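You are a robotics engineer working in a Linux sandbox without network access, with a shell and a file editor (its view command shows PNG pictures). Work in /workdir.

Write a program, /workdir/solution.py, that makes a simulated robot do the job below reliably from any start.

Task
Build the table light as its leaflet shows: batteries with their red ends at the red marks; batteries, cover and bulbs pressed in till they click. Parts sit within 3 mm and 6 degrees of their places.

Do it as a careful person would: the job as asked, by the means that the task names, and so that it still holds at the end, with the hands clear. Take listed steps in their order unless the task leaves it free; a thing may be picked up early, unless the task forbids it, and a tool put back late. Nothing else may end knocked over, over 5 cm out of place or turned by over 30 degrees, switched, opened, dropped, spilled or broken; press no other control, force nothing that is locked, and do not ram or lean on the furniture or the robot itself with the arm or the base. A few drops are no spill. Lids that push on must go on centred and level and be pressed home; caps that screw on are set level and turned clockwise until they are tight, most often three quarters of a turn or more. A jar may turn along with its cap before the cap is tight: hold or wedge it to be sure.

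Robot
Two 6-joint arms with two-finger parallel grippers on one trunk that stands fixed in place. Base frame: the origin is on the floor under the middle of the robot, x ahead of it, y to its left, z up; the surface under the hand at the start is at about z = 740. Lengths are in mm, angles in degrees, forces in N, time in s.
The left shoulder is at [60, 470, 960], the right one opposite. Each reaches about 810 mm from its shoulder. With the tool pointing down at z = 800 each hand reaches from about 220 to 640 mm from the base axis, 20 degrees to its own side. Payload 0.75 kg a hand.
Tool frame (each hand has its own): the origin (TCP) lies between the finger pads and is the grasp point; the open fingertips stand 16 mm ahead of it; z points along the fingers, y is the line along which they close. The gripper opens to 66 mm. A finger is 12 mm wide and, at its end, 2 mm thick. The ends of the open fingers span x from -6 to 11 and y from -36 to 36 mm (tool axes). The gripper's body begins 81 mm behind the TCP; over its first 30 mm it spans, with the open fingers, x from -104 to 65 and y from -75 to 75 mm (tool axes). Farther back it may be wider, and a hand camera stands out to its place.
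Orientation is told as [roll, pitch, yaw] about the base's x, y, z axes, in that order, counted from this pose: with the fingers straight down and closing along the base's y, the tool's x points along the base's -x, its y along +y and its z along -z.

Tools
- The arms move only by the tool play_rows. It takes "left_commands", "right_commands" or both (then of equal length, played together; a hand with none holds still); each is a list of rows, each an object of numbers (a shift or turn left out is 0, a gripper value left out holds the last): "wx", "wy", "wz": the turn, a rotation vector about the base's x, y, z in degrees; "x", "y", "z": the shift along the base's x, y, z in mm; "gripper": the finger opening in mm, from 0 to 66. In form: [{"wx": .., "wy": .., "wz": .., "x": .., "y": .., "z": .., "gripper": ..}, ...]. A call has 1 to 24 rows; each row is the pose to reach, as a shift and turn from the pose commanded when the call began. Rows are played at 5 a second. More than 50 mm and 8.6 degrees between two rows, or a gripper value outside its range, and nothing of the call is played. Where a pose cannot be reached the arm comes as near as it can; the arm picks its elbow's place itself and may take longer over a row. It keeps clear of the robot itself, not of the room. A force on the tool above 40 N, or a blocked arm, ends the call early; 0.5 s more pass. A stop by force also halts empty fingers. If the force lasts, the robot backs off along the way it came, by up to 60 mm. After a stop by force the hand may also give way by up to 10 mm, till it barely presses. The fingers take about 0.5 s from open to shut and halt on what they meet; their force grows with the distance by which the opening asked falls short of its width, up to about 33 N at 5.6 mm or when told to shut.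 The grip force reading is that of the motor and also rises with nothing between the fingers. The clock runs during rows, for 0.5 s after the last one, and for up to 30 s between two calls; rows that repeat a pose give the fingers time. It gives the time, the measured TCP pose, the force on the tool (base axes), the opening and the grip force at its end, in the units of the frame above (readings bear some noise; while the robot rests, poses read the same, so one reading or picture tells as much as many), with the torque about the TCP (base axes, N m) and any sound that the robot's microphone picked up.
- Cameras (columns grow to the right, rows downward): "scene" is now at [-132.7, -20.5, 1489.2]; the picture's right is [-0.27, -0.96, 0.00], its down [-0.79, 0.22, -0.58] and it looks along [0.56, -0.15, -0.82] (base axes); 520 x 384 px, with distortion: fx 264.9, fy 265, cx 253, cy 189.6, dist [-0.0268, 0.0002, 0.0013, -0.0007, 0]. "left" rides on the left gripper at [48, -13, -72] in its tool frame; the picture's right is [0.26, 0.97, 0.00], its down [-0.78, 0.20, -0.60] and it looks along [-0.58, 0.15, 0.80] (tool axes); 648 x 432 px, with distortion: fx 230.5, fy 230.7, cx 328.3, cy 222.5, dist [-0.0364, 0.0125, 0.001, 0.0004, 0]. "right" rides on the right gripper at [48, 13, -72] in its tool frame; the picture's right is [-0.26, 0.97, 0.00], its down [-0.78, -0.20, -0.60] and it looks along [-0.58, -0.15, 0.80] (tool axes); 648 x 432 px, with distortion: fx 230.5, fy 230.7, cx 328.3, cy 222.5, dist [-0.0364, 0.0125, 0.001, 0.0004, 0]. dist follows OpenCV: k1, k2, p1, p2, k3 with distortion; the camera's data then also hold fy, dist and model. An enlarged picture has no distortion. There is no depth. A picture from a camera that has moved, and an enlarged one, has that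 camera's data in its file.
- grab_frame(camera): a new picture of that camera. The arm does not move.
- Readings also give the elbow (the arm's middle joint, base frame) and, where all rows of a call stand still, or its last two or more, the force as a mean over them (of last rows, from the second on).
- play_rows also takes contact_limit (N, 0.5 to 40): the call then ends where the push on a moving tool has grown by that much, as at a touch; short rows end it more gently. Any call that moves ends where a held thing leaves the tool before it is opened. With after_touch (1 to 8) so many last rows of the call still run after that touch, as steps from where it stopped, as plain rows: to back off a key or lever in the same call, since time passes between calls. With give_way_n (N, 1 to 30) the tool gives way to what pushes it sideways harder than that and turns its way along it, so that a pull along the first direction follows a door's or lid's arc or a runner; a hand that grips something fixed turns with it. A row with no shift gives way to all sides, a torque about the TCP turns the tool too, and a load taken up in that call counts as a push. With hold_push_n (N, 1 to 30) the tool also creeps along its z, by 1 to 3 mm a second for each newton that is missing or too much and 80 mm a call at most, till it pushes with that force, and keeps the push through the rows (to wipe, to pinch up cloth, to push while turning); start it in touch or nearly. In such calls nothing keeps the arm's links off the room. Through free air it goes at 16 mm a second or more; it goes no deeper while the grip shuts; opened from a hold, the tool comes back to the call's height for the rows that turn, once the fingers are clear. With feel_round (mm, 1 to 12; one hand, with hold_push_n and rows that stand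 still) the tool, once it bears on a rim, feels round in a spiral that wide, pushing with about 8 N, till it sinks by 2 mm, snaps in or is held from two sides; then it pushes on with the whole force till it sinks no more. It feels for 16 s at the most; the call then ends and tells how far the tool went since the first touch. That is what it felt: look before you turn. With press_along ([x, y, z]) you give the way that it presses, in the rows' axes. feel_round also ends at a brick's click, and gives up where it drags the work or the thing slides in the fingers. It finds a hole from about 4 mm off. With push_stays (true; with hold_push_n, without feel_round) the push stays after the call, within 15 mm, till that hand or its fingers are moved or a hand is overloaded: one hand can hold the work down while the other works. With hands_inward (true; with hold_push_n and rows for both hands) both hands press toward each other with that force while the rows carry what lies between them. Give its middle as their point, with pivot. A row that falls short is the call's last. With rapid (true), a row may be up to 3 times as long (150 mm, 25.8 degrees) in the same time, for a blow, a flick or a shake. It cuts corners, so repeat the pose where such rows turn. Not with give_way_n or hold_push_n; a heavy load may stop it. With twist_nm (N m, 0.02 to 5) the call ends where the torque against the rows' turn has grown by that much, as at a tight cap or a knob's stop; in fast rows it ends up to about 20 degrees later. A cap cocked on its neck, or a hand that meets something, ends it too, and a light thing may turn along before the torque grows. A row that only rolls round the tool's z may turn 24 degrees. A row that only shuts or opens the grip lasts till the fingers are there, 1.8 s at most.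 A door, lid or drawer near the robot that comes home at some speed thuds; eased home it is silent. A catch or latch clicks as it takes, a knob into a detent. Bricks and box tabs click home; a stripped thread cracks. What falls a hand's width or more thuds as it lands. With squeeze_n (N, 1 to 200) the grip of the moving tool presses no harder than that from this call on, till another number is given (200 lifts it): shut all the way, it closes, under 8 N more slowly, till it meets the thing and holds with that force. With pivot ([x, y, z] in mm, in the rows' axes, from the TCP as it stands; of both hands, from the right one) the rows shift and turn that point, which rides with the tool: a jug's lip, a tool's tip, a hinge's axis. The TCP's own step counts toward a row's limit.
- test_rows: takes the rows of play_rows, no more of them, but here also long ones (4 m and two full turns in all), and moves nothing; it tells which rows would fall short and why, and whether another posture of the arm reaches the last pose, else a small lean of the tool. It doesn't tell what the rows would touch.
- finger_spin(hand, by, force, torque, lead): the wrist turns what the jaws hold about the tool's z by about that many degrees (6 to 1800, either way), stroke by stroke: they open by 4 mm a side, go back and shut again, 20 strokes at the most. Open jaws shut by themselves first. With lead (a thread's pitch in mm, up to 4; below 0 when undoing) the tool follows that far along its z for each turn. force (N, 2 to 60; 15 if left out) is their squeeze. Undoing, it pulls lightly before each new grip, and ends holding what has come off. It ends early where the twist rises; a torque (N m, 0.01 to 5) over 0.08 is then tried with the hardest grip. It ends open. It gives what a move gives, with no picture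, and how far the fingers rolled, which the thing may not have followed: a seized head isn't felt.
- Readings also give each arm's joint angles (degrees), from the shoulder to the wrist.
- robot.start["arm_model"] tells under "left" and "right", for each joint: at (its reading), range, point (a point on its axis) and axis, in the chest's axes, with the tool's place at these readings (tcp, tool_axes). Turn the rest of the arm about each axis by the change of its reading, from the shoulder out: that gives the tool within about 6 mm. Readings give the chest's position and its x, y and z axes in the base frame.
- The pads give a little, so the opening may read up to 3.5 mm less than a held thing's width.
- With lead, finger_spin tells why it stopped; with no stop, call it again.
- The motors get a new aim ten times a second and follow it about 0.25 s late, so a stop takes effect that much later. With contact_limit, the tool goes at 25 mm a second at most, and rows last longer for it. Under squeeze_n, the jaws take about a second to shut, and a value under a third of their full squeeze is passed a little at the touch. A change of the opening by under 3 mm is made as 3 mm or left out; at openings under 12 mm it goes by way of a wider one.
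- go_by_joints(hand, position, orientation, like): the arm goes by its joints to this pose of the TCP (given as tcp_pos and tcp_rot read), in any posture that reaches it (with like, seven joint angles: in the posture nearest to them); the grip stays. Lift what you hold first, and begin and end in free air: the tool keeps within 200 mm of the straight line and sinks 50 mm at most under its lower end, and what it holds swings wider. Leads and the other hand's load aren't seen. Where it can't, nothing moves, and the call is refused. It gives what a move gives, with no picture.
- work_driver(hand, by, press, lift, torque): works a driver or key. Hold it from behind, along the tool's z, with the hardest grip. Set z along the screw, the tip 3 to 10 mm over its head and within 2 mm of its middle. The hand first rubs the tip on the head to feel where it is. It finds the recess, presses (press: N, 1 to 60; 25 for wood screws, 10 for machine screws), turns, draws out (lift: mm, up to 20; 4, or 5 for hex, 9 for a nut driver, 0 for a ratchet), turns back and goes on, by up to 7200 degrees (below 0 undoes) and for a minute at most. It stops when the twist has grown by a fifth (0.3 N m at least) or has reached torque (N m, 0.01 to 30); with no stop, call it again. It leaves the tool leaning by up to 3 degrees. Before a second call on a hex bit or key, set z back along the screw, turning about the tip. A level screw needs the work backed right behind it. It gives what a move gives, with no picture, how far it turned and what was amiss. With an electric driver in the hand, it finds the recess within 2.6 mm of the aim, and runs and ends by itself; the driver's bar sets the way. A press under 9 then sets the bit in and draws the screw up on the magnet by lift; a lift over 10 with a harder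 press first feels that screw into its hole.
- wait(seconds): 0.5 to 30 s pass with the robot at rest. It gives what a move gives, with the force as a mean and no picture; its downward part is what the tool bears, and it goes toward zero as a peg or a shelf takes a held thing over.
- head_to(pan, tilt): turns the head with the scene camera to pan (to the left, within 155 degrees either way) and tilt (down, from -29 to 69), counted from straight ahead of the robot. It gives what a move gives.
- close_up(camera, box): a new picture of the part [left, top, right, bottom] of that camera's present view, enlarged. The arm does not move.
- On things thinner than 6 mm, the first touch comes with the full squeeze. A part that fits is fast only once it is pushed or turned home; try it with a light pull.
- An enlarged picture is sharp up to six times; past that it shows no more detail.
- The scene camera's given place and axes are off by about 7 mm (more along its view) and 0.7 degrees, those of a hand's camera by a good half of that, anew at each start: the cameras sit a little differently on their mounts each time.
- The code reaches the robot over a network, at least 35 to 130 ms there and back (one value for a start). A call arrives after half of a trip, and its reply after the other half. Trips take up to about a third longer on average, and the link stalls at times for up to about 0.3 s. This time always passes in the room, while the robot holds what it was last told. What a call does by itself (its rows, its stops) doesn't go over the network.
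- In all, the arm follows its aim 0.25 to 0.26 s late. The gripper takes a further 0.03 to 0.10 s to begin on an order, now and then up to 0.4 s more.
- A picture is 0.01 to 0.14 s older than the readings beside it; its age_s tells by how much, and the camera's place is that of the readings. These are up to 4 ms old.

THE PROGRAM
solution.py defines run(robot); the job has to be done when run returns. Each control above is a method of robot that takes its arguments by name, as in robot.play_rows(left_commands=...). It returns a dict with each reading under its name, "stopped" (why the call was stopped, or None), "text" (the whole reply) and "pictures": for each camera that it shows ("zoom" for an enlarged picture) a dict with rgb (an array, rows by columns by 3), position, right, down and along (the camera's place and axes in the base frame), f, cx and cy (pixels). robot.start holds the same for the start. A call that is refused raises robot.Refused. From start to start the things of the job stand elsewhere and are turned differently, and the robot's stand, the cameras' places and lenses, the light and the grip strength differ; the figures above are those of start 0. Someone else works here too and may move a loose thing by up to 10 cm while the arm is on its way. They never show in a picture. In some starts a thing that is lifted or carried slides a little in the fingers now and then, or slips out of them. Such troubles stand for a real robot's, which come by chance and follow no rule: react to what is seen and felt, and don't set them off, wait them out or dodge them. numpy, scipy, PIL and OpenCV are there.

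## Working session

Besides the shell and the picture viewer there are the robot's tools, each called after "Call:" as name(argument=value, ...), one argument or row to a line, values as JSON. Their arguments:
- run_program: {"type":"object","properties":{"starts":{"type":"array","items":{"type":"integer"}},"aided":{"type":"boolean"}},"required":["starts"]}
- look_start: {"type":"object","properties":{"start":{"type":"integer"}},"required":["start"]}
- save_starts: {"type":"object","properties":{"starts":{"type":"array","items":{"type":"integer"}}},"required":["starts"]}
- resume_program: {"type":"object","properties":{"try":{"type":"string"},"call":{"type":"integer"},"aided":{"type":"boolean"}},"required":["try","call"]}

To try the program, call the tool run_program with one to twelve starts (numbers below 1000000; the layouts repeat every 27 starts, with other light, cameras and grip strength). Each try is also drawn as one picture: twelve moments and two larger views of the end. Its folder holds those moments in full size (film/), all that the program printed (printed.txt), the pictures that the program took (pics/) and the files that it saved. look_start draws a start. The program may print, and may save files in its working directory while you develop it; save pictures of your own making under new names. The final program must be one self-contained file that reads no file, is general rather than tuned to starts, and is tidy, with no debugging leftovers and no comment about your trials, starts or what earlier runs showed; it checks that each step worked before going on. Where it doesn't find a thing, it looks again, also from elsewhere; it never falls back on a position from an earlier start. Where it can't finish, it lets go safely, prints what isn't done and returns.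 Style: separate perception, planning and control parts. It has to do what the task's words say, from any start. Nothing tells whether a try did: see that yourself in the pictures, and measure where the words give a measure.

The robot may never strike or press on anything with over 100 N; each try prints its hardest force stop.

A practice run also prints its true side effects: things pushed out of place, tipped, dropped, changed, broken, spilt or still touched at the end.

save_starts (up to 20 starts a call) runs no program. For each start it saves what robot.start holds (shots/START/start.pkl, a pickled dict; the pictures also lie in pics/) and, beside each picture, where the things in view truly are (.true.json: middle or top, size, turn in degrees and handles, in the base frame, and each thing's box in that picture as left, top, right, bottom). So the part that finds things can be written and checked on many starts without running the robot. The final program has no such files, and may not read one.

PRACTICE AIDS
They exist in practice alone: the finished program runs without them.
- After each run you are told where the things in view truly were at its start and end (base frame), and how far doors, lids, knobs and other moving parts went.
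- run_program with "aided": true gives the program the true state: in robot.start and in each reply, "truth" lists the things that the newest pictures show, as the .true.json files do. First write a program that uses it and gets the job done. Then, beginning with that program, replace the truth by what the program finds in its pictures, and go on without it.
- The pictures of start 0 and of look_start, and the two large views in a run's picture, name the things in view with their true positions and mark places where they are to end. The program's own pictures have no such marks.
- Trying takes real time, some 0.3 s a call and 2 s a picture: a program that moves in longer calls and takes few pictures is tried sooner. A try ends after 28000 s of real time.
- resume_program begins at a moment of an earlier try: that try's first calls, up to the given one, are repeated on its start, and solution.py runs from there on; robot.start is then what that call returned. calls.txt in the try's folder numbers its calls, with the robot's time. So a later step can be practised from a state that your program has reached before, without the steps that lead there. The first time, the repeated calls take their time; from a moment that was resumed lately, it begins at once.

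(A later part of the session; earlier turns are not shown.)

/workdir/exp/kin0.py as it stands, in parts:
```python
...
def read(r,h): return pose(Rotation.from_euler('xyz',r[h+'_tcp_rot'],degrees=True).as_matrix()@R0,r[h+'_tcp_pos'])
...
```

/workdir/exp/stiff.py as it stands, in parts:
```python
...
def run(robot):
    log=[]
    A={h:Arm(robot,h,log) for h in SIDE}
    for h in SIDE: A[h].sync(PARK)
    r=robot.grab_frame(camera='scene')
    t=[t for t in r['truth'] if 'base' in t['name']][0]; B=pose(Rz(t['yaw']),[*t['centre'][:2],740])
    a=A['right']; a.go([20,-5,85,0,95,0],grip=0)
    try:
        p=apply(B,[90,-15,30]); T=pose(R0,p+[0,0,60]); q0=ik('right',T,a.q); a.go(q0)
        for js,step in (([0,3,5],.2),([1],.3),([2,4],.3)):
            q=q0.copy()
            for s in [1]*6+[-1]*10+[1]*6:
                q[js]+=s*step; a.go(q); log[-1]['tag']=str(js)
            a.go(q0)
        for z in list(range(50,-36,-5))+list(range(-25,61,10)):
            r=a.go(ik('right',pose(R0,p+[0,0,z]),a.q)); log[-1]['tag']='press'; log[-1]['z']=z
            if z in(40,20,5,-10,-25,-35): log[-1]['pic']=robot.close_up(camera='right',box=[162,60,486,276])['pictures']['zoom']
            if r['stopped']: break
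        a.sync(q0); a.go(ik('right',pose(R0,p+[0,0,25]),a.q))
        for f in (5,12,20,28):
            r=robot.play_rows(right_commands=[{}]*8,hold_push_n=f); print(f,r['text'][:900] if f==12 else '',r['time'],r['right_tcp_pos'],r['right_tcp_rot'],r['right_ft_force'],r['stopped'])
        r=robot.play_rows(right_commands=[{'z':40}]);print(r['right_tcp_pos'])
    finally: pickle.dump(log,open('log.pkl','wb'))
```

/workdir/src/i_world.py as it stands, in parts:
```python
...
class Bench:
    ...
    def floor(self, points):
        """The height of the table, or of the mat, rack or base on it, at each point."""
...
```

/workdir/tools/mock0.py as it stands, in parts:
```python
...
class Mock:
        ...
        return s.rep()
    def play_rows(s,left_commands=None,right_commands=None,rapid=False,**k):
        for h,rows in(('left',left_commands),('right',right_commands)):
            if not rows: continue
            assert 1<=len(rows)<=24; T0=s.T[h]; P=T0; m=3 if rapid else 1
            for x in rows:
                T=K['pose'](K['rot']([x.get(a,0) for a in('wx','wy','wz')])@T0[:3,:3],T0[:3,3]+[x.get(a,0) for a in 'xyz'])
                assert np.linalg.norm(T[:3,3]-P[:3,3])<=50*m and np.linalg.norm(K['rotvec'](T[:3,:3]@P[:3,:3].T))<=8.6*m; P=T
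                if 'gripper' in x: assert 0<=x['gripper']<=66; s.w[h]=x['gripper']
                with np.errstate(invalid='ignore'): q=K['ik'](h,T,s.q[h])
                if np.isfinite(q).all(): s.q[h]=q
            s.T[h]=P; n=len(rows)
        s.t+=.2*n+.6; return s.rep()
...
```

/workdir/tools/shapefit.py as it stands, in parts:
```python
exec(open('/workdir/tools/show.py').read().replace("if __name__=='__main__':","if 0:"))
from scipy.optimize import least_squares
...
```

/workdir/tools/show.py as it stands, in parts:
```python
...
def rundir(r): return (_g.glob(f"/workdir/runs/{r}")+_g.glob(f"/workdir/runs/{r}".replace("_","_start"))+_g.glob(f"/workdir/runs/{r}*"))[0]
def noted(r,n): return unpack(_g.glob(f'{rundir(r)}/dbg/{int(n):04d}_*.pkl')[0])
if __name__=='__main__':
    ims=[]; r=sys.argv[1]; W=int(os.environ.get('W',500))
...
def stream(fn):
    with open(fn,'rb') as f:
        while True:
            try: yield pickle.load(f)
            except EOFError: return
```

Call:
run_program(
  starts=[14,16,17,18,19,21,0,2,4,10,11,13],
  aided=true,
)

```text
start 14: the program ran to its end; ended at 955 s after 704 calls; force stops 0; side effects: none; picture: runs/028_start14/film.png
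truly, at the start (base frame, mm): table light base middle [389.0, -66.0, 761.0], turned -17.0 degrees; short stem middle [429.0, 294.0, 767.0], turned 120.0 degrees; red shade middle [396.0, -473.0, 768.0], turned -132.0 degrees; medium stem middle [424.0, 103.0, 788.0], turned 5.0 degrees; yellow shade middle [547.0, -348.0, 768.0], turned -31.0 degrees; tall stem middle [491.0, 348.0, 790.0], turned -86.0 degrees; green shade middle [225.0, -418.0, 766.0], turned 120.0 degrees; medium stem middle [222.0, 251.0, 780.0], turned 106.0 degrees; purple shade middle [559.0, -244.0, 768.0], turned 29.0 degrees; short stem middle [287.0, 85.0, 778.0], turned 98.0 degrees; blue shade middle [369.0, -308.0, 768.0], turned -75.0 degrees; push-in bulb middle [504.0, 288.0, 755.0], turned 88.0 degrees; push-in bulb middle [512.0, 201.0, 755.0], turned 37.0 degrees; push-in bulb middle [492.0, 169.0, 755.0], turned 120.0 degrees; push-in bulb middle [204.0, 202.0, 747.0], turned 91.0 degrees; push-in bulb middle [223.0, 105.0, 747.0], turned -104.0 degrees
truly, at the end (base frame, mm): table light base middle [387.0, -67.0, 761.0], turned -17.0 degrees; short stem middle [300.0, -11.0, 782.0], turned -20.0 degrees; red shade middle [300.0, -11.0, 817.0], turned 98.0 degrees; medium stem middle [443.0, -54.0, 792.0], turned -64.0 degrees; yellow shade middle [348.0, -26.0, 837.0], turned -92.0 degrees; tall stem middle [396.0, -40.0, 802.0], turned 165.0 degrees; green shade middle [225.0, -418.0, 766.0], turned 120.0 degrees; medium stem middle [348.0, -25.0, 792.0], turned -106.0 degrees; purple shade middle [443.0, -53.0, 837.0], turned -6.0 degrees; short stem middle [491.0, -69.0, 782.0], turned 69.0 degrees; blue shade middle [491.0, -70.0, 817.0], turned 145.0 degrees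; push-in bulb middle [300.0, -11.0, 824.0], turned 82.0 degrees; push-in bulb middle [348.0, -25.0, 844.0], turned 10.0 degrees; push-in bulb middle [396.0, -40.0, 864.0], turned -171.0 degrees; push-in bulb middle [443.0, -54.0, 844.0], turned 74.0 degrees; push-in bulb middle [491.0, -69.0, 824.0], turned 35.0 degrees
the fingers met something on the way down
the right arm stopped: right hand out of reach, approached as far as the arm can
the right arm stopped: right hand out of reach, approached as far as the arm can
the right arm stopped: right hand out of reach, approached as far as the arm can
the right arm stopped: right hand out of reach, approached as far as the arm can
the right arm stopped: right hand out of reach, approached as far as the arm can
the right arm stopped: right hand out of reach, approached as far as the arm can
the right arm stopped: right hand out of reach, approached as far as the arm can
the right arm stopped: right hand out of reach, approached as far as the arm can
too many troubles

start 16: the program ran to its end; ended at 1231 s after 843 calls; force stops 0; side effects: none; picture: runs/028_start16/film.png
truly, at the start (base frame, mm): table light base middle [410.0, -115.0, 761.0], turned -46.0 degrees; short stem middle [226.0, 162.0, 770.0], turned -63.0 degrees; red shade middle [429.0, -480.0, 768.0], turned -47.0 degrees; medium stem middle [423.0, 272.0, 788.0], turned 101.0 degrees; yellow shade middle [441.0, -296.0, 768.0], turned -115.0 degrees; tall stem middle [468.0, 161.0, 798.0], turned 45.0 degrees; green shade middle [260.0, -481.0, 768.0], turned -71.0 degrees; medium stem middle [244.0, 50.0, 788.0], turned 75.0 degrees; purple shade middle [231.0, -391.0, 764.0], turned -40.0 degrees; short stem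 middle [355.0, 124.0, 779.0], turned 90.0 degrees; blue shade middle [357.0, -502.0, 768.0], turned 147.0 degrees; push-in bulb middle [544.0, 191.0, 755.0], turned 39.0 degrees; push-in bulb middle [405.0, 62.0, 755.0], turned -9.0 degrees; push-in bulb middle [564.0, 150.0, 755.0], turned 21.0 degrees; push-in bulb middle [504.0, 78.0, 755.0], turned 35.0 degrees; push-in bulb middle [588.0, 42.0, 747.0], turned -66.0 degrees
truly, at the end (base frame, mm): table light base middle [364.0, -64.0, 761.0], turned -26.0 degrees; short stem middle [286.0, 5.0, 782.0], turned -71.0 degrees; red shade middle [286.0, 5.0, 817.0], turned -22.0 degrees; medium stem middle [331.0, -17.0, 792.0], turned -150.0 degrees; yellow shade middle [331.0, -18.0, 837.0], turned 77.0 degrees; tall stem middle [376.0, -39.0, 802.0], turned -26.0 degrees; green shade middle [260.0, -481.0, 768.0], turned -71.0 degrees; medium stem middle [421.0, -61.0, 792.0], turned -77.0 degrees; purple shade middle [231.0, -391.0, 764.0], turned -40.0 degrees; short stem middle [466.0, -84.0, 782.0], turned 119.0 degrees; blue shade middle [466.0, -84.0, 817.0], turned 2.0 degrees; push-in bulb middle [466.0, -84.0, 824.0], turned 103.0 degrees; push-in bulb middle [331.0, -17.0, 844.0], turned -176.0 degrees; push-in bulb middle [376.0, -39.0, 864.0], turned -162.0 degrees; push-in bulb middle [421.0, -61.0, 844.0], turned 4.0 degrees; push-in bulb middle [286.0, 5.0, 824.0], turned 118.0 degrees
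cover: not found where it was
bulb: no click here, so it is tried elsewhere
the right arm stopped: right hand out of reach, approached as far as the arm can
the right arm stopped: right hand out of reach, approached as far as the arm can
the right arm stopped: right hand out of reach, approached as far as the arm can
the right arm stopped: right hand out of reach, approached as far as the arm can
the right arm stopped: right hand out of reach, approached as far as the arm can
the right arm stopped: right hand out of reach, approached as far as the arm can
the right arm stopped: right hand out of reach, approached as far as the arm can
the right arm stopped: right hand out of reach, approached as far as the arm can
too many troubles

start 17: the program ran to its end; ended at 1112 s after 798 calls; force stops 0; side effects: none; picture: runs/028_start17/film.png
truly, at the start (base frame, mm): table light base middle [459.0, -67.0, 761.0], turned 171.0 degrees; short stem middle [257.0, 312.0, 778.0], turned 40.0 degrees; red shade middle [264.0, -300.0, 768.0], turned 120.0 degrees; medium stem middle [225.0, 243.0, 780.0], turned 110.0 degrees; yellow shade middle [545.0, -361.0, 768.0], turned -104.0 degrees; tall stem middle [391.0, 193.0, 798.0], turned -80.0 degrees; green shade middle [224.0, -384.0, 765.0], turned 15.0 degrees; medium stem middle [482.0, 195.0, 788.0], turned -10.0 degrees; purple shade middle [338.0, -487.0, 766.0], turned 133.0 degrees; short stem middle [396.0, 109.0, 778.0], turned 112.0 degrees; blue shade middle [340.0, -228.0, 768.0], turned -100.0 degrees; push-in bulb middle [451.0, 330.0, 755.0], turned 108.0 degrees; push-in bulb middle [244.0, 109.0, 755.0], turned 175.0 degrees; push-in bulb middle [600.0, 273.0, 747.0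], turned 32.0 degrees; push-in bulb middle [545.0, 136.0, 755.0], turned 87.0 degrees; push-in bulb middle [579.0, 76.0, 747.0], turned -73.0 degrees
truly, at the end (base frame, mm): table light base middle [389.0, -4.0, 761.0], turned 170.0 degrees; short stem middle [286.0, -15.0, 782.0], turned 71.0 degrees; red shade middle [483.0, -49.0, 817.0], turned -31.0 degrees; medium stem middle [335.0, -23.0, 792.0], turned -99.0 degrees; yellow shade middle [433.0, -41.0, 837.0], turned 175.0 degrees; tall stem middle [384.0, -31.0, 802.0], turned -150.0 degrees; green shade middle [224.0, -384.0, 765.0], turned 15.0 degrees; medium stem middle [434.0, -40.0, 792.0], turned 70.0 degrees; purple shade middle [335.0, -24.0, 837.0], turned -140.0 degrees; short stem middle [484.0, -48.0, 782.0], turned 21.0 degrees; blue shade middle [287.0, -14.0, 817.0], turned 89.0 degrees; push-in bulb middle [484.0, -48.0, 824.0], turned -11.0 degrees; push-in bulb middle [335.0, -23.0, 844.0], turned -154.0 degrees; push-in bulb middle [384.0, -31.0, 864.0], turned -63.0 degrees; push-in bulb middle [434.0, -40.0, 844.0], turned 85.0 degrees; push-in bulb middle [286.0, -15.0, 824.0], turned 128.0 degrees
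bulb: no click here, so it is tried elsewhere
bulb: not found where it was
bulb: no click here, so it is tried elsewhere
the right arm stopped: right hand out of reach, approached as far as the arm can
the right arm stopped: right hand out of reach, approached as far as the arm can
the right arm stopped: right hand out of reach, approached as far as the arm can
the right arm stopped: right hand out of reach, approached as far as the arm can
the right arm stopped: right hand out of reach, approached as far as the arm can
the right arm stopped: right hand out of reach, approached as far as the arm can
the right arm stopped: right hand out of reach, approached as far as the arm can
the right arm stopped: right hand out of reach, approached as far as the arm can
too many troubles

start 18: the program ran to its end; ended at 1315 s after 976 calls; force stops 0; side effects: light shade4 is still touched; picture: runs/028_start18/film.png
truly, at the start (base frame, mm): table light base middle [530.0, -52.0, 761.0], turned 12.0 degrees; short stem middle [321.0, 144.0, 770.0], turned 147.0 degrees; red shade middle [340.0, -245.0, 768.0], turned -157.0 degrees; medium stem middle [633.0, 235.0, 788.0], turned -137.0 degrees; yellow shade middle [416.0, -215.0, 768.0], turned 31.0 degrees; tall stem middle [493.0, 206.0, 798.0], turned -122.0 degrees; green shade middle [481.0, -230.0, 768.0], turned -30.0 degrees; medium stem middle [429.0, 121.0, 780.0], turned 19.0 degrees; purple shade middle [473.0, -406.0, 768.0], turned 111.0 degrees; short stem middle [605.0, 414.0, 754.0], turned 170.0 degrees; blue shade middle [475.0, -322.0, 768.0], turned -154.0 degrees; push-in bulb middle [582.0, 306.0, 755.0], turned 155.0 degrees; push-in bulb middle [600.0, 154.0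, 755.0], turned -144.0 degrees; push-in bulb middle [514.0, 116.0, 747.0], turned -80.0 degrees; push-in bulb middle [495.0, 352.0, 755.0], turned 168.0 degrees; battery middle [653.0, 348.0, 755.0], turned -82.0 degrees
truly, at the end (base frame, mm): table light base middle [463.0, 21.0, 761.0], turned -2.0 degrees; red shade middle [365.0, 53.0, 817.0], turned -78.0 degrees; medium stem middle [515.0, 48.0, 792.0], turned -137.0 degrees; yellow shade middle [414.0, 50.0, 837.0], turned 105.0 degrees; tall stem middle [465.0, 49.0, 802.0], turned -21.0 degrees; green shade middle [481.0, -230.0, 768.0], turned -30.0 degrees; purple shade middle [473.0, -406.0, 768.0], turned 111.0 degrees; short stem middle [564.0, 46.0, 782.0], turned -15.0 degrees; blue shade middle [558.0, 44.0, 890.0], turned -33.0 degrees; push-in bulb middle [564.0, 46.0, 824.0], turned 84.0 degrees; push-in bulb middle [515.0, 48.0, 844.0], turned -145.0 degrees; push-in bulb middle [465.0, 49.0, 864.0], turned 66.0 degrees; push-in bulb middle [414.0, 51.0, 844.0], turned 86.0 degrees; push-in bulb middle [364.0, 53.0, 824.0], turned -25.0 degrees; battery cover middle [462.0, -6.0, 781.0], turned 178.0 degrees; stem board middle [494.0, 253.0, 753.0], turned -92.0 degrees
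base: not found where it was
bulb: no click here, so it is tried elsewhere
bulb: no click here, so it is tried elsewhere
bulb: no click here, so it is tried elsewhere
the grip missed
bulb: not found where it was
stem: not found where it was
stem: not found where it was
stem: not found where it was
stem: not found where it was
stem: not found where it was
stem: not found where it was
too many troubles

start 19: the program ran to its end; ended at 1144 s after 838 calls; force stops 0; side effects: none; picture: runs/028_start19/film.png
truly, at the start (base frame, mm): table light base middle [434.0, 22.0, 761.0], turned 90.0 degrees; short stem middle [566.0, 156.0, 754.0], turned -68.0 degrees; red shade middle [624.0, -246.0, 768.0], turned 46.0 degrees; medium stem middle [684.0, 329.0, 780.0], turned 35.0 degrees; yellow shade middle [634.0, -107.0, 764.0], turned 83.0 degrees; tall stem middle [325.0, 328.0, 790.0], turned 168.0 degrees; green shade middle [456.0, -353.0, 768.0], turned 17.0 degrees; medium stem middle [352.0, 233.0, 788.0], turned -79.0 degrees; purple shade middle [322.0, -339.0, 765.0], turned 107.0 degrees; short stem middle [490.0, 337.0, 778.0], turned -17.0 degrees; blue shade middle [451.0, -235.0, 768.0], turned -85.0 degrees; push-in bulb middle [510.0, 460.0, 747.0], turned -23.0 degrees; push-in bulb middle [667.0, 264.0, 755.0], turned 113.0 degrees; push-in bulb middle [615.0, 394.0, 755.0], turned 42.0 degrees; push-in bulb middle [497.0, 158.0, 747.0], turned -177.0 degrees; push-in bulb middle [614.0, 319.0, 755.0], turned 52.0 degrees
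truly, at the end (base frame, mm): table light base middle [434.0, 22.0, 761.0], turned 90.0 degrees; short stem middle [406.0, 122.0, 782.0], turned 20.0 degrees; red shade middle [406.0, -78.0, 817.0], turned 107.0 degrees; medium stem middle [407.0, -28.0, 792.0], turned -35.0 degrees; yellow shade middle [407.0, -28.0, 837.0], turned 133.0 degrees; tall stem middle [406.0, 22.0, 802.0], turned -3.0 degrees; green shade middle [406.0, 23.0, 857.0], turned -14.0 degrees; medium stem middle [406.0, 72.0, 792.0], turned 122.0 degrees; purple shade middle [406.0, 72.0, 837.0], turned 28.0 degrees; short stem middle [406.0, -78.0, 782.0], turned -157.0 degrees; blue shade middle [406.0, 122.0, 817.0], turned -175.0 degrees; push-in bulb middle [406.0, -78.0, 824.0], turned -13.0 degrees; push-in bulb middle [407.0, -28.0, 844.0], turned -161.0 degrees; push-in bulb middle [406.0, 22.0, 864.0], turned -178.0 degrees; push-in bulb middle [406.0, 72.0, 844.0], turned -115.0 degrees; push-in bulb middle [406.0, 122.0, 824.0], turned 42.0 degrees
the fingers met something on the way down
the fingers met something on the way down
the fingers met something on the way down
bulb: no click here, so it is tried elsewhere
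bulb: no click here, so it is tried elsewhere
bulb: no click here, so it is tried elsewhere
The light is built.

start 21: the program ran to its end; ended at 1338 s after 967 calls; force stops 0; side effects: none; picture: runs/028_start21/film.png
truly, at the start (base frame, mm): table light base middle [512.0, -31.0, 761.0], turned 23.0 degrees; short stem middle [390.0, 260.0, 779.0], turned 90.0 degrees; red shade middle [600.0, -289.0, 768.0], turned -179.0 degrees; medium stem middle [321.0, 253.0, 780.0], turned 96.0 degrees; yellow shade middle [359.0, -410.0, 768.0], turned -74.0 degrees; tall stem middle [661.0, 244.0, 798.0], turned 43.0 degrees; green shade middle [658.0, -304.0, 768.0], turned -130.0 degrees; medium stem middle [585.0, 327.0, 788.0], turned 174.0 degrees; purple shade middle [671.0, -237.0, 768.0], turned -108.0 degrees; short stem middle [641.0, 150.0, 778.0], turned 93.0 degrees; blue shade middle [418.0, -385.0, 768.0], turned -167.0 degrees; push-in bulb middle [637.0, 336.0, 755.0], turned 75.0 degrees; push-in bulb middle [338.0, 190.0, 755.0], turned -112.0 degrees; push-in bulb middle [375.0, 121.0, 747.0], turned 3.0 degrees; push-in bulb middle [493.0, 284.0, 755.0], turned 21.0 degrees; push-in bulb middle [348.0, 356.0, 755.0], turned 167.0 degrees
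truly, at the end (base frame, mm): table light base middle [408.0, -19.0, 761.0], turned 82.0 degrees; short stem middle [394.0, 83.0, 782.0], turned -99.0 degrees; red shade middle [365.0, -115.0, 817.0], turned -98.0 degrees; medium stem middle [387.0, 35.0, 792.0], turned -63.0 degrees; yellow shade middle [373.0, -64.0, 837.0], turned -126.0 degrees; tall stem middle [380.0, -15.0, 802.0], turned -59.0 degrees; green shade middle [380.0, -15.0, 857.0], turned -61.0 degrees; medium stem middle [372.0, -65.0, 792.0], turned 54.0 degrees; purple shade middle [387.0, 35.0, 837.0], turned -17.0 degrees; short stem middle [365.0, -114.0, 782.0], turned 56.0 degrees; blue shade middle [395.0, 83.0, 817.0], turned 14.0 degrees; push-in bulb middle [365.0, -114.0, 824.0], turned 173.0 degrees; push-in bulb middle [372.0, -65.0, 844.0], turned 174.0 degrees; push-in bulb middle [380.0, -15.0, 864.0], turned 170.0 degrees; push-in bulb middle [387.0, 35.0, 844.0], turned 69.0 degrees; push-in bulb middle [394.0, 83.0, 824.0], turned 33.0 degrees
the fingers met something on the way down
stem: it does not go in
the left arm stopped: stopped in row 9 (left hand): the held thing left the tool; the commanded pose is now the measured one
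bulb: no click here, so it is tried elsewhere
bulb: no click here, so it is tried elsewhere
bulb: no click here, so it is tried elsewhere
bulb: no click here, so it is tried elsewhere
bulb: no click here, so it is tried elsewhere
The light is built.

start 0: the program ran to its end; ended at 505 s after 320 calls; force stops 0; side effects: none; picture: runs/028_start0/film.png
truly, at the start (base frame, mm): table light base middle [515.0, -184.0, 761.0], turned 163.0 degrees; short stem middle [573.0, 138.0, 778.0], turned -135.0 degrees; red shade middle [573.0, -448.0, 768.0], turned 146.0 degrees; medium stem middle [536.0, 241.0, 780.0], turned -28.0 degrees; yellow shade middle [269.0, -344.0, 764.0], turned -172.0 degrees; tall stem middle [299.0, 175.0, 798.0], turned -161.0 degrees; green shade middle [580.0, -513.0, 768.0], turned 27.0 degrees; medium stem middle [443.0, 136.0, 788.0], turned -179.0 degrees; purple shade middle [565.0, -354.0, 768.0], turned 156.0 degrees; short stem middle [637.0, -15.0, 770.0], turned 16.0 degrees; blue shade middle [496.0, -558.0, 768.0], turned 27.0 degrees; push-in bulb middle [588.0, 189.0, 755.0], turned -18.0 degrees; push-in bulb middle [383.0, -26.0, 747.0], turned 74.0 degrees; push-in bulb middle [519.0, 188.0, 755.0], turned -89.0 degrees; push-in bulb middle [516.0, 27.0, 755.0], turned 174.0 degrees; push-in bulb middle [277.0, 107.0, 751.0], turned -163.0 degrees
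truly, at the end (base frame, mm): table light base middle [397.0, -94.0, 761.0], turned 175.0 degrees; short stem middle [340.0, 37.0, 779.0], turned 104.0 degrees; red shade middle [573.0, -448.0, 768.0], turned 146.0 degrees; medium stem middle [536.0, 241.0, 780.0], turned -28.0 degrees; yellow shade middle [269.0, -344.0, 764.0], turned -172.0 degrees; tall stem middle [298.0, 174.0, 798.0], turned -161.0 degrees; green shade middle [580.0, -513.0, 768.0], turned 27.0 degrees; medium stem middle [442.0, 136.0, 788.0], turned -179.0 degrees; purple shade middle [565.0, -354.0, 768.0], turned 156.0 degrees; short stem middle [373.0, -239.0, 754.0], turned -117.0 degrees; blue shade middle [496.0, -558.0, 768.0], turned 27.0 degrees; push-in bulb middle [552.0, 89.0, 755.0], turned 92.0 degrees; push-in bulb middle [462.0, -269.0, 747.0], turned 172.0 degrees; push-in bulb middle [518.0, 188.0, 755.0], turned -85.0 degrees; push-in bulb middle [516.0, 27.0, 755.0], turned 157.0 degrees; push-in bulb middle [274.0, 107.0, 751.0], turned -159.0 degrees
the fingers met something on the way down
the fingers met something on the way down
Stopped: no way is found to bring a battery to its place
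Not done: battery, battery, cover, stem, stem, stem, stem, stem, bulb, bulb, bulb, bulb, bulb, red shade, yellow shade, green shade, purple shade, blue shade

start 2: the program ran to its end; ended at 1078 s after 789 calls; force stops 0; side effects: light shade0 is still touched; picture: runs/028_start2/film.png
truly, at the start (base frame, mm): table light base middle [496.0, 20.0, 761.0], turned -147.0 degrees; short stem middle [472.0, 450.0, 770.0], turned -6.0 degrees; red shade middle [553.0, -248.0, 768.0], turned -17.0 degrees; medium stem middle [439.0, 371.0, 788.0], turned 84.0 degrees; yellow shade middle [264.0, -335.0, 766.0], turned 139.0 degrees; tall stem middle [295.0, 401.0, 798.0], turned 172.0 degrees; green shade middle [538.0, -323.0, 768.0], turned -81.0 degrees; medium stem middle [570.0, 329.0, 788.0], turned 110.0 degrees; purple shade middle [408.0, -367.0, 768.0], turned -172.0 degrees; short stem middle [533.0, 196.0, 778.0], turned 139.0 degrees; blue shade middle [301.0, -231.0, 768.0], turned 43.0 degrees; push-in bulb middle [523.0, 306.0, 755.0], turned 5.0 degrees; push-in bulb middle [271.0, 242.0, 747.0], turned -177.0 degrees; push-in bulb middle [253.0, 292.0, 747.0], turned -146.0 degrees; push-in bulb middle [300.0, 322.0, 755.0], turned 116.0 degrees; push-in bulb middle [418.0, 174.0, 747.0], turned 168.0 degrees
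truly, at the end (base frame, mm): table light base middle [417.0, 23.0, 761.0], turned -168.0 degrees; short stem middle [520.0, 16.0, 782.0], turned 62.0 degrees; red shade middle [518.0, 18.0, 887.0], turned 153.0 degrees; medium stem middle [374.0, -15.0, 792.0], turned -15.0 degrees; yellow shade middle [264.0, -335.0, 766.0], turned 139.0 degrees; tall stem middle [423.0, -4.0, 802.0], turned 83.0 degrees; green shade middle [538.0, -323.0, 768.0], turned -81.0 degrees; medium stem middle [472.0, 5.0, 792.0], turned 51.0 degrees; purple shade middle [408.0, -367.0, 768.0], turned -172.0 degrees; short stem middle [325.0, -25.0, 782.0], turned 89.0 degrees; blue shade middle [326.0, -25.0, 817.0], turned 123.0 degrees; push-in bulb middle [520.0, 16.0, 824.0], turned 75.0 degrees; push-in bulb middle [374.0, -15.0, 844.0], turned 174.0 degrees; push-in bulb middle [423.0, -4.0, 864.0], turned -146.0 degrees; push-in bulb middle [472.0, 5.0, 844.0], turned 94.0 degrees; push-in bulb middle [325.0, -25.0, 824.0], turned -157.0 degrees
bulb: no click here, so it is tried elsewhere
bulb: no click here, so it is tried elsewhere
the fingers met something on the way down
the fingers met something on the way down
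bulb: no click here, so it is tried elsewhere
red shade: it cannot be put there as it sits in the fingers
stem: not found where it was
stem: not found where it was
stem: not found where it was
stem: not found where it was
stem: not found where it was
stem: not found where it was
too many troubles

start 4: the program ran to its end; ended at 949 s after 687 calls; force stops 0; side effects: light stem2 on the floor; picture: runs/028_start4/film.png
truly, at the start (base frame, mm): table light base middle [543.0, -33.0, 761.0], turned 94.0 degrees; short stem middle [303.0, 257.0, 779.0], turned 86.0 degrees; red shade middle [400.0, -403.0, 768.0], turned -147.0 degrees; medium stem middle [223.0, 309.0, 780.0], turned 89.0 degrees; yellow shade middle [519.0, -313.0, 768.0], turned -25.0 degrees; tall stem middle [420.0, 159.0, 798.0], turned 88.0 degrees; green shade middle [335.0, -424.0, 768.0], turned -60.0 degrees; medium stem middle [250.0, 195.0, 788.0], turned -122.0 degrees; purple shade middle [223.0, -244.0, 765.0], turned -175.0 degrees; short stem middle [222.0, 137.0, 770.0], turned -90.0 degrees; blue shade middle [351.0, -287.0, 768.0], turned -140.0 degrees; push-in bulb middle [518.0, 146.0, 755.0], turned -99.0 degrees; push-in bulb middle [425.0, 335.0, 755.0], turned 136.0 degrees; push-in bulb middle [560.0, 153.0, 755.0], turned 46.0 degrees; push-in bulb middle [484.0, 245.0, 755.0], turned -85.0 degrees; push-in bulb middle [399.0, 212.0, 755.0], turned 101.0 degrees
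truly, at the end (base frame, mm): table light base middle [344.0, -32.0, 761.0], turned 82.0 degrees; short stem middle [331.0, 71.0, 782.0], turned -98.0 degrees; red shade middle [400.0, -403.0, 768.0], turned -147.0 degrees; medium stem middle [309.0, -78.0, 792.0], turned 158.0 degrees; yellow shade middle [519.0, -313.0, 768.0], turned -25.0 degrees; tall stem middle [192.0, -174.0, 14.0], turned 120.0 degrees; green shade middle [335.0, -424.0, 768.0], turned -60.0 degrees; medium stem middle [323.0, 21.0, 792.0], turned -72.0 degrees; purple shade middle [223.0, -244.0, 765.0], turned -175.0 degrees; short stem middle [302.0, -127.0, 782.0], turned 47.0 degrees; blue shade middle [351.0, -287.0, 768.0], turned -140.0 degrees; push-in bulb middle [417.0, 111.0, 747.0], turned 93.0 degrees; push-in bulb middle [222.0, 476.0, 747.0], turned -86.0 degrees; push-in bulb middle [567.0, 188.0, 755.0], turned -159.0 degrees; push-in bulb middle [309.0, -78.0, 844.0], turned -174.0 degrees; push-in bulb middle [435.0, 262.0, 755.0], turned 16.0 degrees
bulb: no click here, so it is tried elsewhere
the fingers met something on the way down
bulb: no click here, so it is tried elsewhere
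bulb: no click here, so it is tried elsewhere
the grip missed
bulb: no click here, so it is tried elsewhere
bulb: no click here, so it is tried elsewhere
stem: not found where it was
A stem has left its place.
stem: not found where it was
Stopped: the left arm stopped: stopped in row 8 (left hand): the held thing left the tool; the commanded pose is now the measured one
Not done: stem, bulb, bulb, bulb, bulb, red shade, yellow shade, green shade, purple shade, blue shade

start 10: the program ran to its end; ended at 1101 s after 819 calls; force stops 0; side effects: none; picture: runs/028_start10/film.png
truly, at the start (base frame, mm): table light base middle [434.0, -117.0, 761.0], turned -1.0 degrees; short stem middle [413.0, 155.0, 778.0], turned 22.0 degrees; red shade middle [241.0, -264.0, 764.0], turned -30.0 degrees; medium stem middle [355.0, 196.0, 789.0], turned 90.0 degrees; yellow shade middle [340.0, -368.0, 768.0], turned -84.0 degrees; tall stem middle [486.0, 268.0, 798.0], turned -167.0 degrees; green shade middle [250.0, -468.0, 768.0], turned -20.0 degrees; medium stem middle [323.0, 23.0, 780.0], turned -26.0 degrees; purple shade middle [436.0, -448.0, 768.0], turned 167.0 degrees; short stem middle [238.0, 202.0, 778.0], turned 176.0 degrees; blue shade middle [338.0, -507.0, 768.0], turned -90.0 degrees; push-in bulb middle [407.0, 90.0, 755.0], turned 47.0 degrees; push-in bulb middle [567.0, 238.0, 755.0], turned -70.0 degrees; push-in bulb middle [198.0, 119.0, 747.0], turned -144.0 degrees; push-in bulb middle [463.0, 106.0, 755.0], turned 0.0 degrees; battery middle [568.0, 89.0, 755.0], turned -53.0 degrees
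truly, at the end (base frame, mm): table light base middle [363.0, -63.0, 761.0], turned -4.0 degrees; short stem middle [464.0, -42.0, 782.0], turned 133.0 degrees; red shade middle [265.0, -29.0, 817.0], turned 139.0 degrees; medium stem middle [315.0, -32.0, 792.0], turned 90.0 degrees; yellow shade middle [316.0, -33.0, 837.0], turned 136.0 degrees; tall stem middle [365.0, -35.0, 802.0], turned -64.0 degrees; green shade middle [365.0, -36.0, 857.0], turned -150.0 degrees; medium stem middle [415.0, -39.0, 792.0], turned 54.0 degrees; purple shade middle [415.0, -39.0, 837.0], turned 47.0 degrees; short stem middle [265.0, -29.0, 782.0], turned -144.0 degrees; blue shade middle [464.0, -42.0, 817.0], turned 160.0 degrees; push-in bulb middle [464.0, -42.0, 824.0], turned 69.0 degrees; push-in bulb middle [315.0, -32.0, 844.0], turned 61.0 degrees; push-in bulb middle [365.0, -35.0, 864.0], turned 84.0 degrees; push-in bulb middle [415.0, -39.0, 844.0], turned 81.0 degrees; push-in bulb middle [265.0, -29.0, 824.0], turned 87.0 degrees
bulb: no click here, so it is tried elsewhere
The light is built.

start 11: the program ran to its end; ended at 1170 s after 882 calls; force stops 0; side effects: none; picture: runs/028_start11/film.png
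truly, at the start (base frame, mm): table light base middle [500.0, 18.0, 761.0], turned 32.0 degrees; short stem middle [285.0, 306.0, 758.0], turned 98.0 degrees; red shade middle [330.0, -246.0, 768.0], turned -26.0 degrees; medium stem middle [453.0, 317.0, 788.0], turned 3.0 degrees; yellow shade middle [604.0, -160.0, 768.0], turned 46.0 degrees; tall stem middle [288.0, 376.0, 798.0], turned -35.0 degrees; green shade middle [319.0, -328.0, 768.0], turned -125.0 degrees; medium stem middle [340.0, 238.0, 789.0], turned 90.0 degrees; purple shade middle [315.0, -165.0, 768.0], turned -143.0 degrees; short stem middle [405.0, 191.0, 778.0], turned 73.0 degrees; blue shade middle [418.0, -335.0, 768.0], turned -12.0 degrees; push-in bulb middle [460.0, 468.0, 747.0], turned -76.0 degrees; push-in bulb middle [304.0, 123.0, 747.0], turned -90.0 degrees; push-in bulb middle [613.0, 393.0, 755.0], turned 40.0 degrees; push-in bulb middle [303.0, 427.0, 755.0], turned -112.0 degrees; push-in bulb middle [550.0, 309.0, 755.0], turned -53.0 degrees
truly, at the end (base frame, mm): table light base middle [423.0, -2.0, 761.0], turned 1.0 degrees; short stem middle [522.0, 29.0, 782.0], turned -49.0 degrees; red shade middle [323.0, 24.0, 817.0], turned 55.0 degrees; medium stem middle [472.0, 28.0, 792.0], turned 51.0 degrees; yellow shade middle [372.0, 26.0, 837.0], turned 25.0 degrees; tall stem middle [422.0, 27.0, 802.0], turned 96.0 degrees; green shade middle [423.0, 26.0, 857.0], turned 125.0 degrees; medium stem middle [372.0, 25.0, 792.0], turned -119.0 degrees; purple shade middle [473.0, 28.0, 837.0], turned 74.0 degrees; short stem middle [323.0, 24.0, 782.0], turned 124.0 degrees; blue shade middle [522.0, 29.0, 817.0], turned -42.0 degrees; push-in bulb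 middle [472.0, 28.0, 844.0], turned -174.0 degrees; push-in bulb middle [422.0, 27.0, 864.0], turned 51.0 degrees; push-in bulb middle [323.0, 24.0, 824.0], turned 164.0 degrees; battery middle [395.0, -29.0, 780.0], turned 1.0 degrees; battery middle [452.0, -28.0, 781.0], turned 2.0 degrees
cover: no click here, so it is tried elsewhere
the fingers met something on the way down
bulb: no click here, so it is tried elsewhere
bulb: no click here, so it is tried elsewhere
bulb: no click here, so it is tried elsewhere
bulb: no click here, so it is tried elsewhere
bulb: no click here, so it is tried elsewhere
The light is built.

start 13: the program ran to its end; ended at 964 s after 716 calls; force stops 0; side effects: light shade0 is still touched; picture: runs/028_start13/film.png
truly, at the start (base frame, mm): table light base middle [517.0, 48.0, 761.0], turned 145.0 degrees; short stem middle [273.0, 345.0, 770.0], turned -69.0 degrees; red shade middle [268.0, -354.0, 764.0], turned 140.0 degrees; medium stem middle [441.0, 376.0, 788.0], turned 168.0 degrees; yellow shade middle [304.0, -279.0, 768.0], turned -119.0 degrees; tall stem middle [342.0, 383.0, 799.0], turned 90.0 degrees; green shade middle [375.0, -236.0, 768.0], turned 140.0 degrees; medium stem middle [394.0, 166.0, 757.0], turned 178.0 degrees; purple shade middle [572.0, -240.0, 768.0], turned 19.0 degrees; short stem middle [465.0, 444.0, 770.0], turned -135.0 degrees; blue shade middle [569.0, -318.0, 768.0], turned -92.0 degrees; push-in bulb middle [610.0, 204.0, 755.0], turned -166.0 degrees; push-in bulb middle [579.0, 409.0, 755.0], turned -75.0 degrees; push-in bulb middle [289.0, 407.0, 755.0], turned -139.0 degrees; push-in bulb middle [582.0, 253.0, 755.0], turned -76.0 degrees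; push-in bulb middle [621.0, 415.0, 755.0], turned 174.0 degrees
truly, at the end (base frame, mm): table light base middle [462.0, -18.0, 761.0], turned -174.0 degrees; short stem middle [366.0, -55.0, 782.0], turned 141.0 degrees; red shade middle [565.0, -35.0, 888.0], turned -9.0 degrees; medium stem middle [515.0, -41.0, 792.0], turned 45.0 degrees; yellow shade middle [304.0, -279.0, 768.0], turned -119.0 degrees; tall stem middle [465.0, -45.0, 802.0], turned -13.0 degrees; green shade middle [375.0, -236.0, 768.0], turned 140.0 degrees; medium stem middle [416.0, -51.0, 792.0], turned -109.0 degrees; purple shade middle [572.0, -240.0, 768.0], turned 19.0 degrees; short stem middle [565.0, -36.0, 782.0], turned 102.0 degrees; blue shade middle [366.0, -55.0, 817.0], turned -132.0 degrees; push-in bulb middle [565.0, -36.0, 824.0], turned 104.0 degrees; push-in bulb middle [515.0, -41.0, 844.0], turned 64.0 degrees; push-in bulb middle [465.0, -45.0, 864.0], turned 176.0 degrees; push-in bulb middle [416.0, -51.0, 844.0], turned -118.0 degrees; push-in bulb middle [366.0, -55.0, 824.0], turned 160.0 degrees
the grip missed
battery: not found where it was
the fingers met something on the way down
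stem: not found where it was
stem: not found where it was
stem: not found where it was
bulb: no click here, so it is tried elsewhere
stem: not found where it was
stem: not found where it was
stem: not found where it was
too many troubles
```

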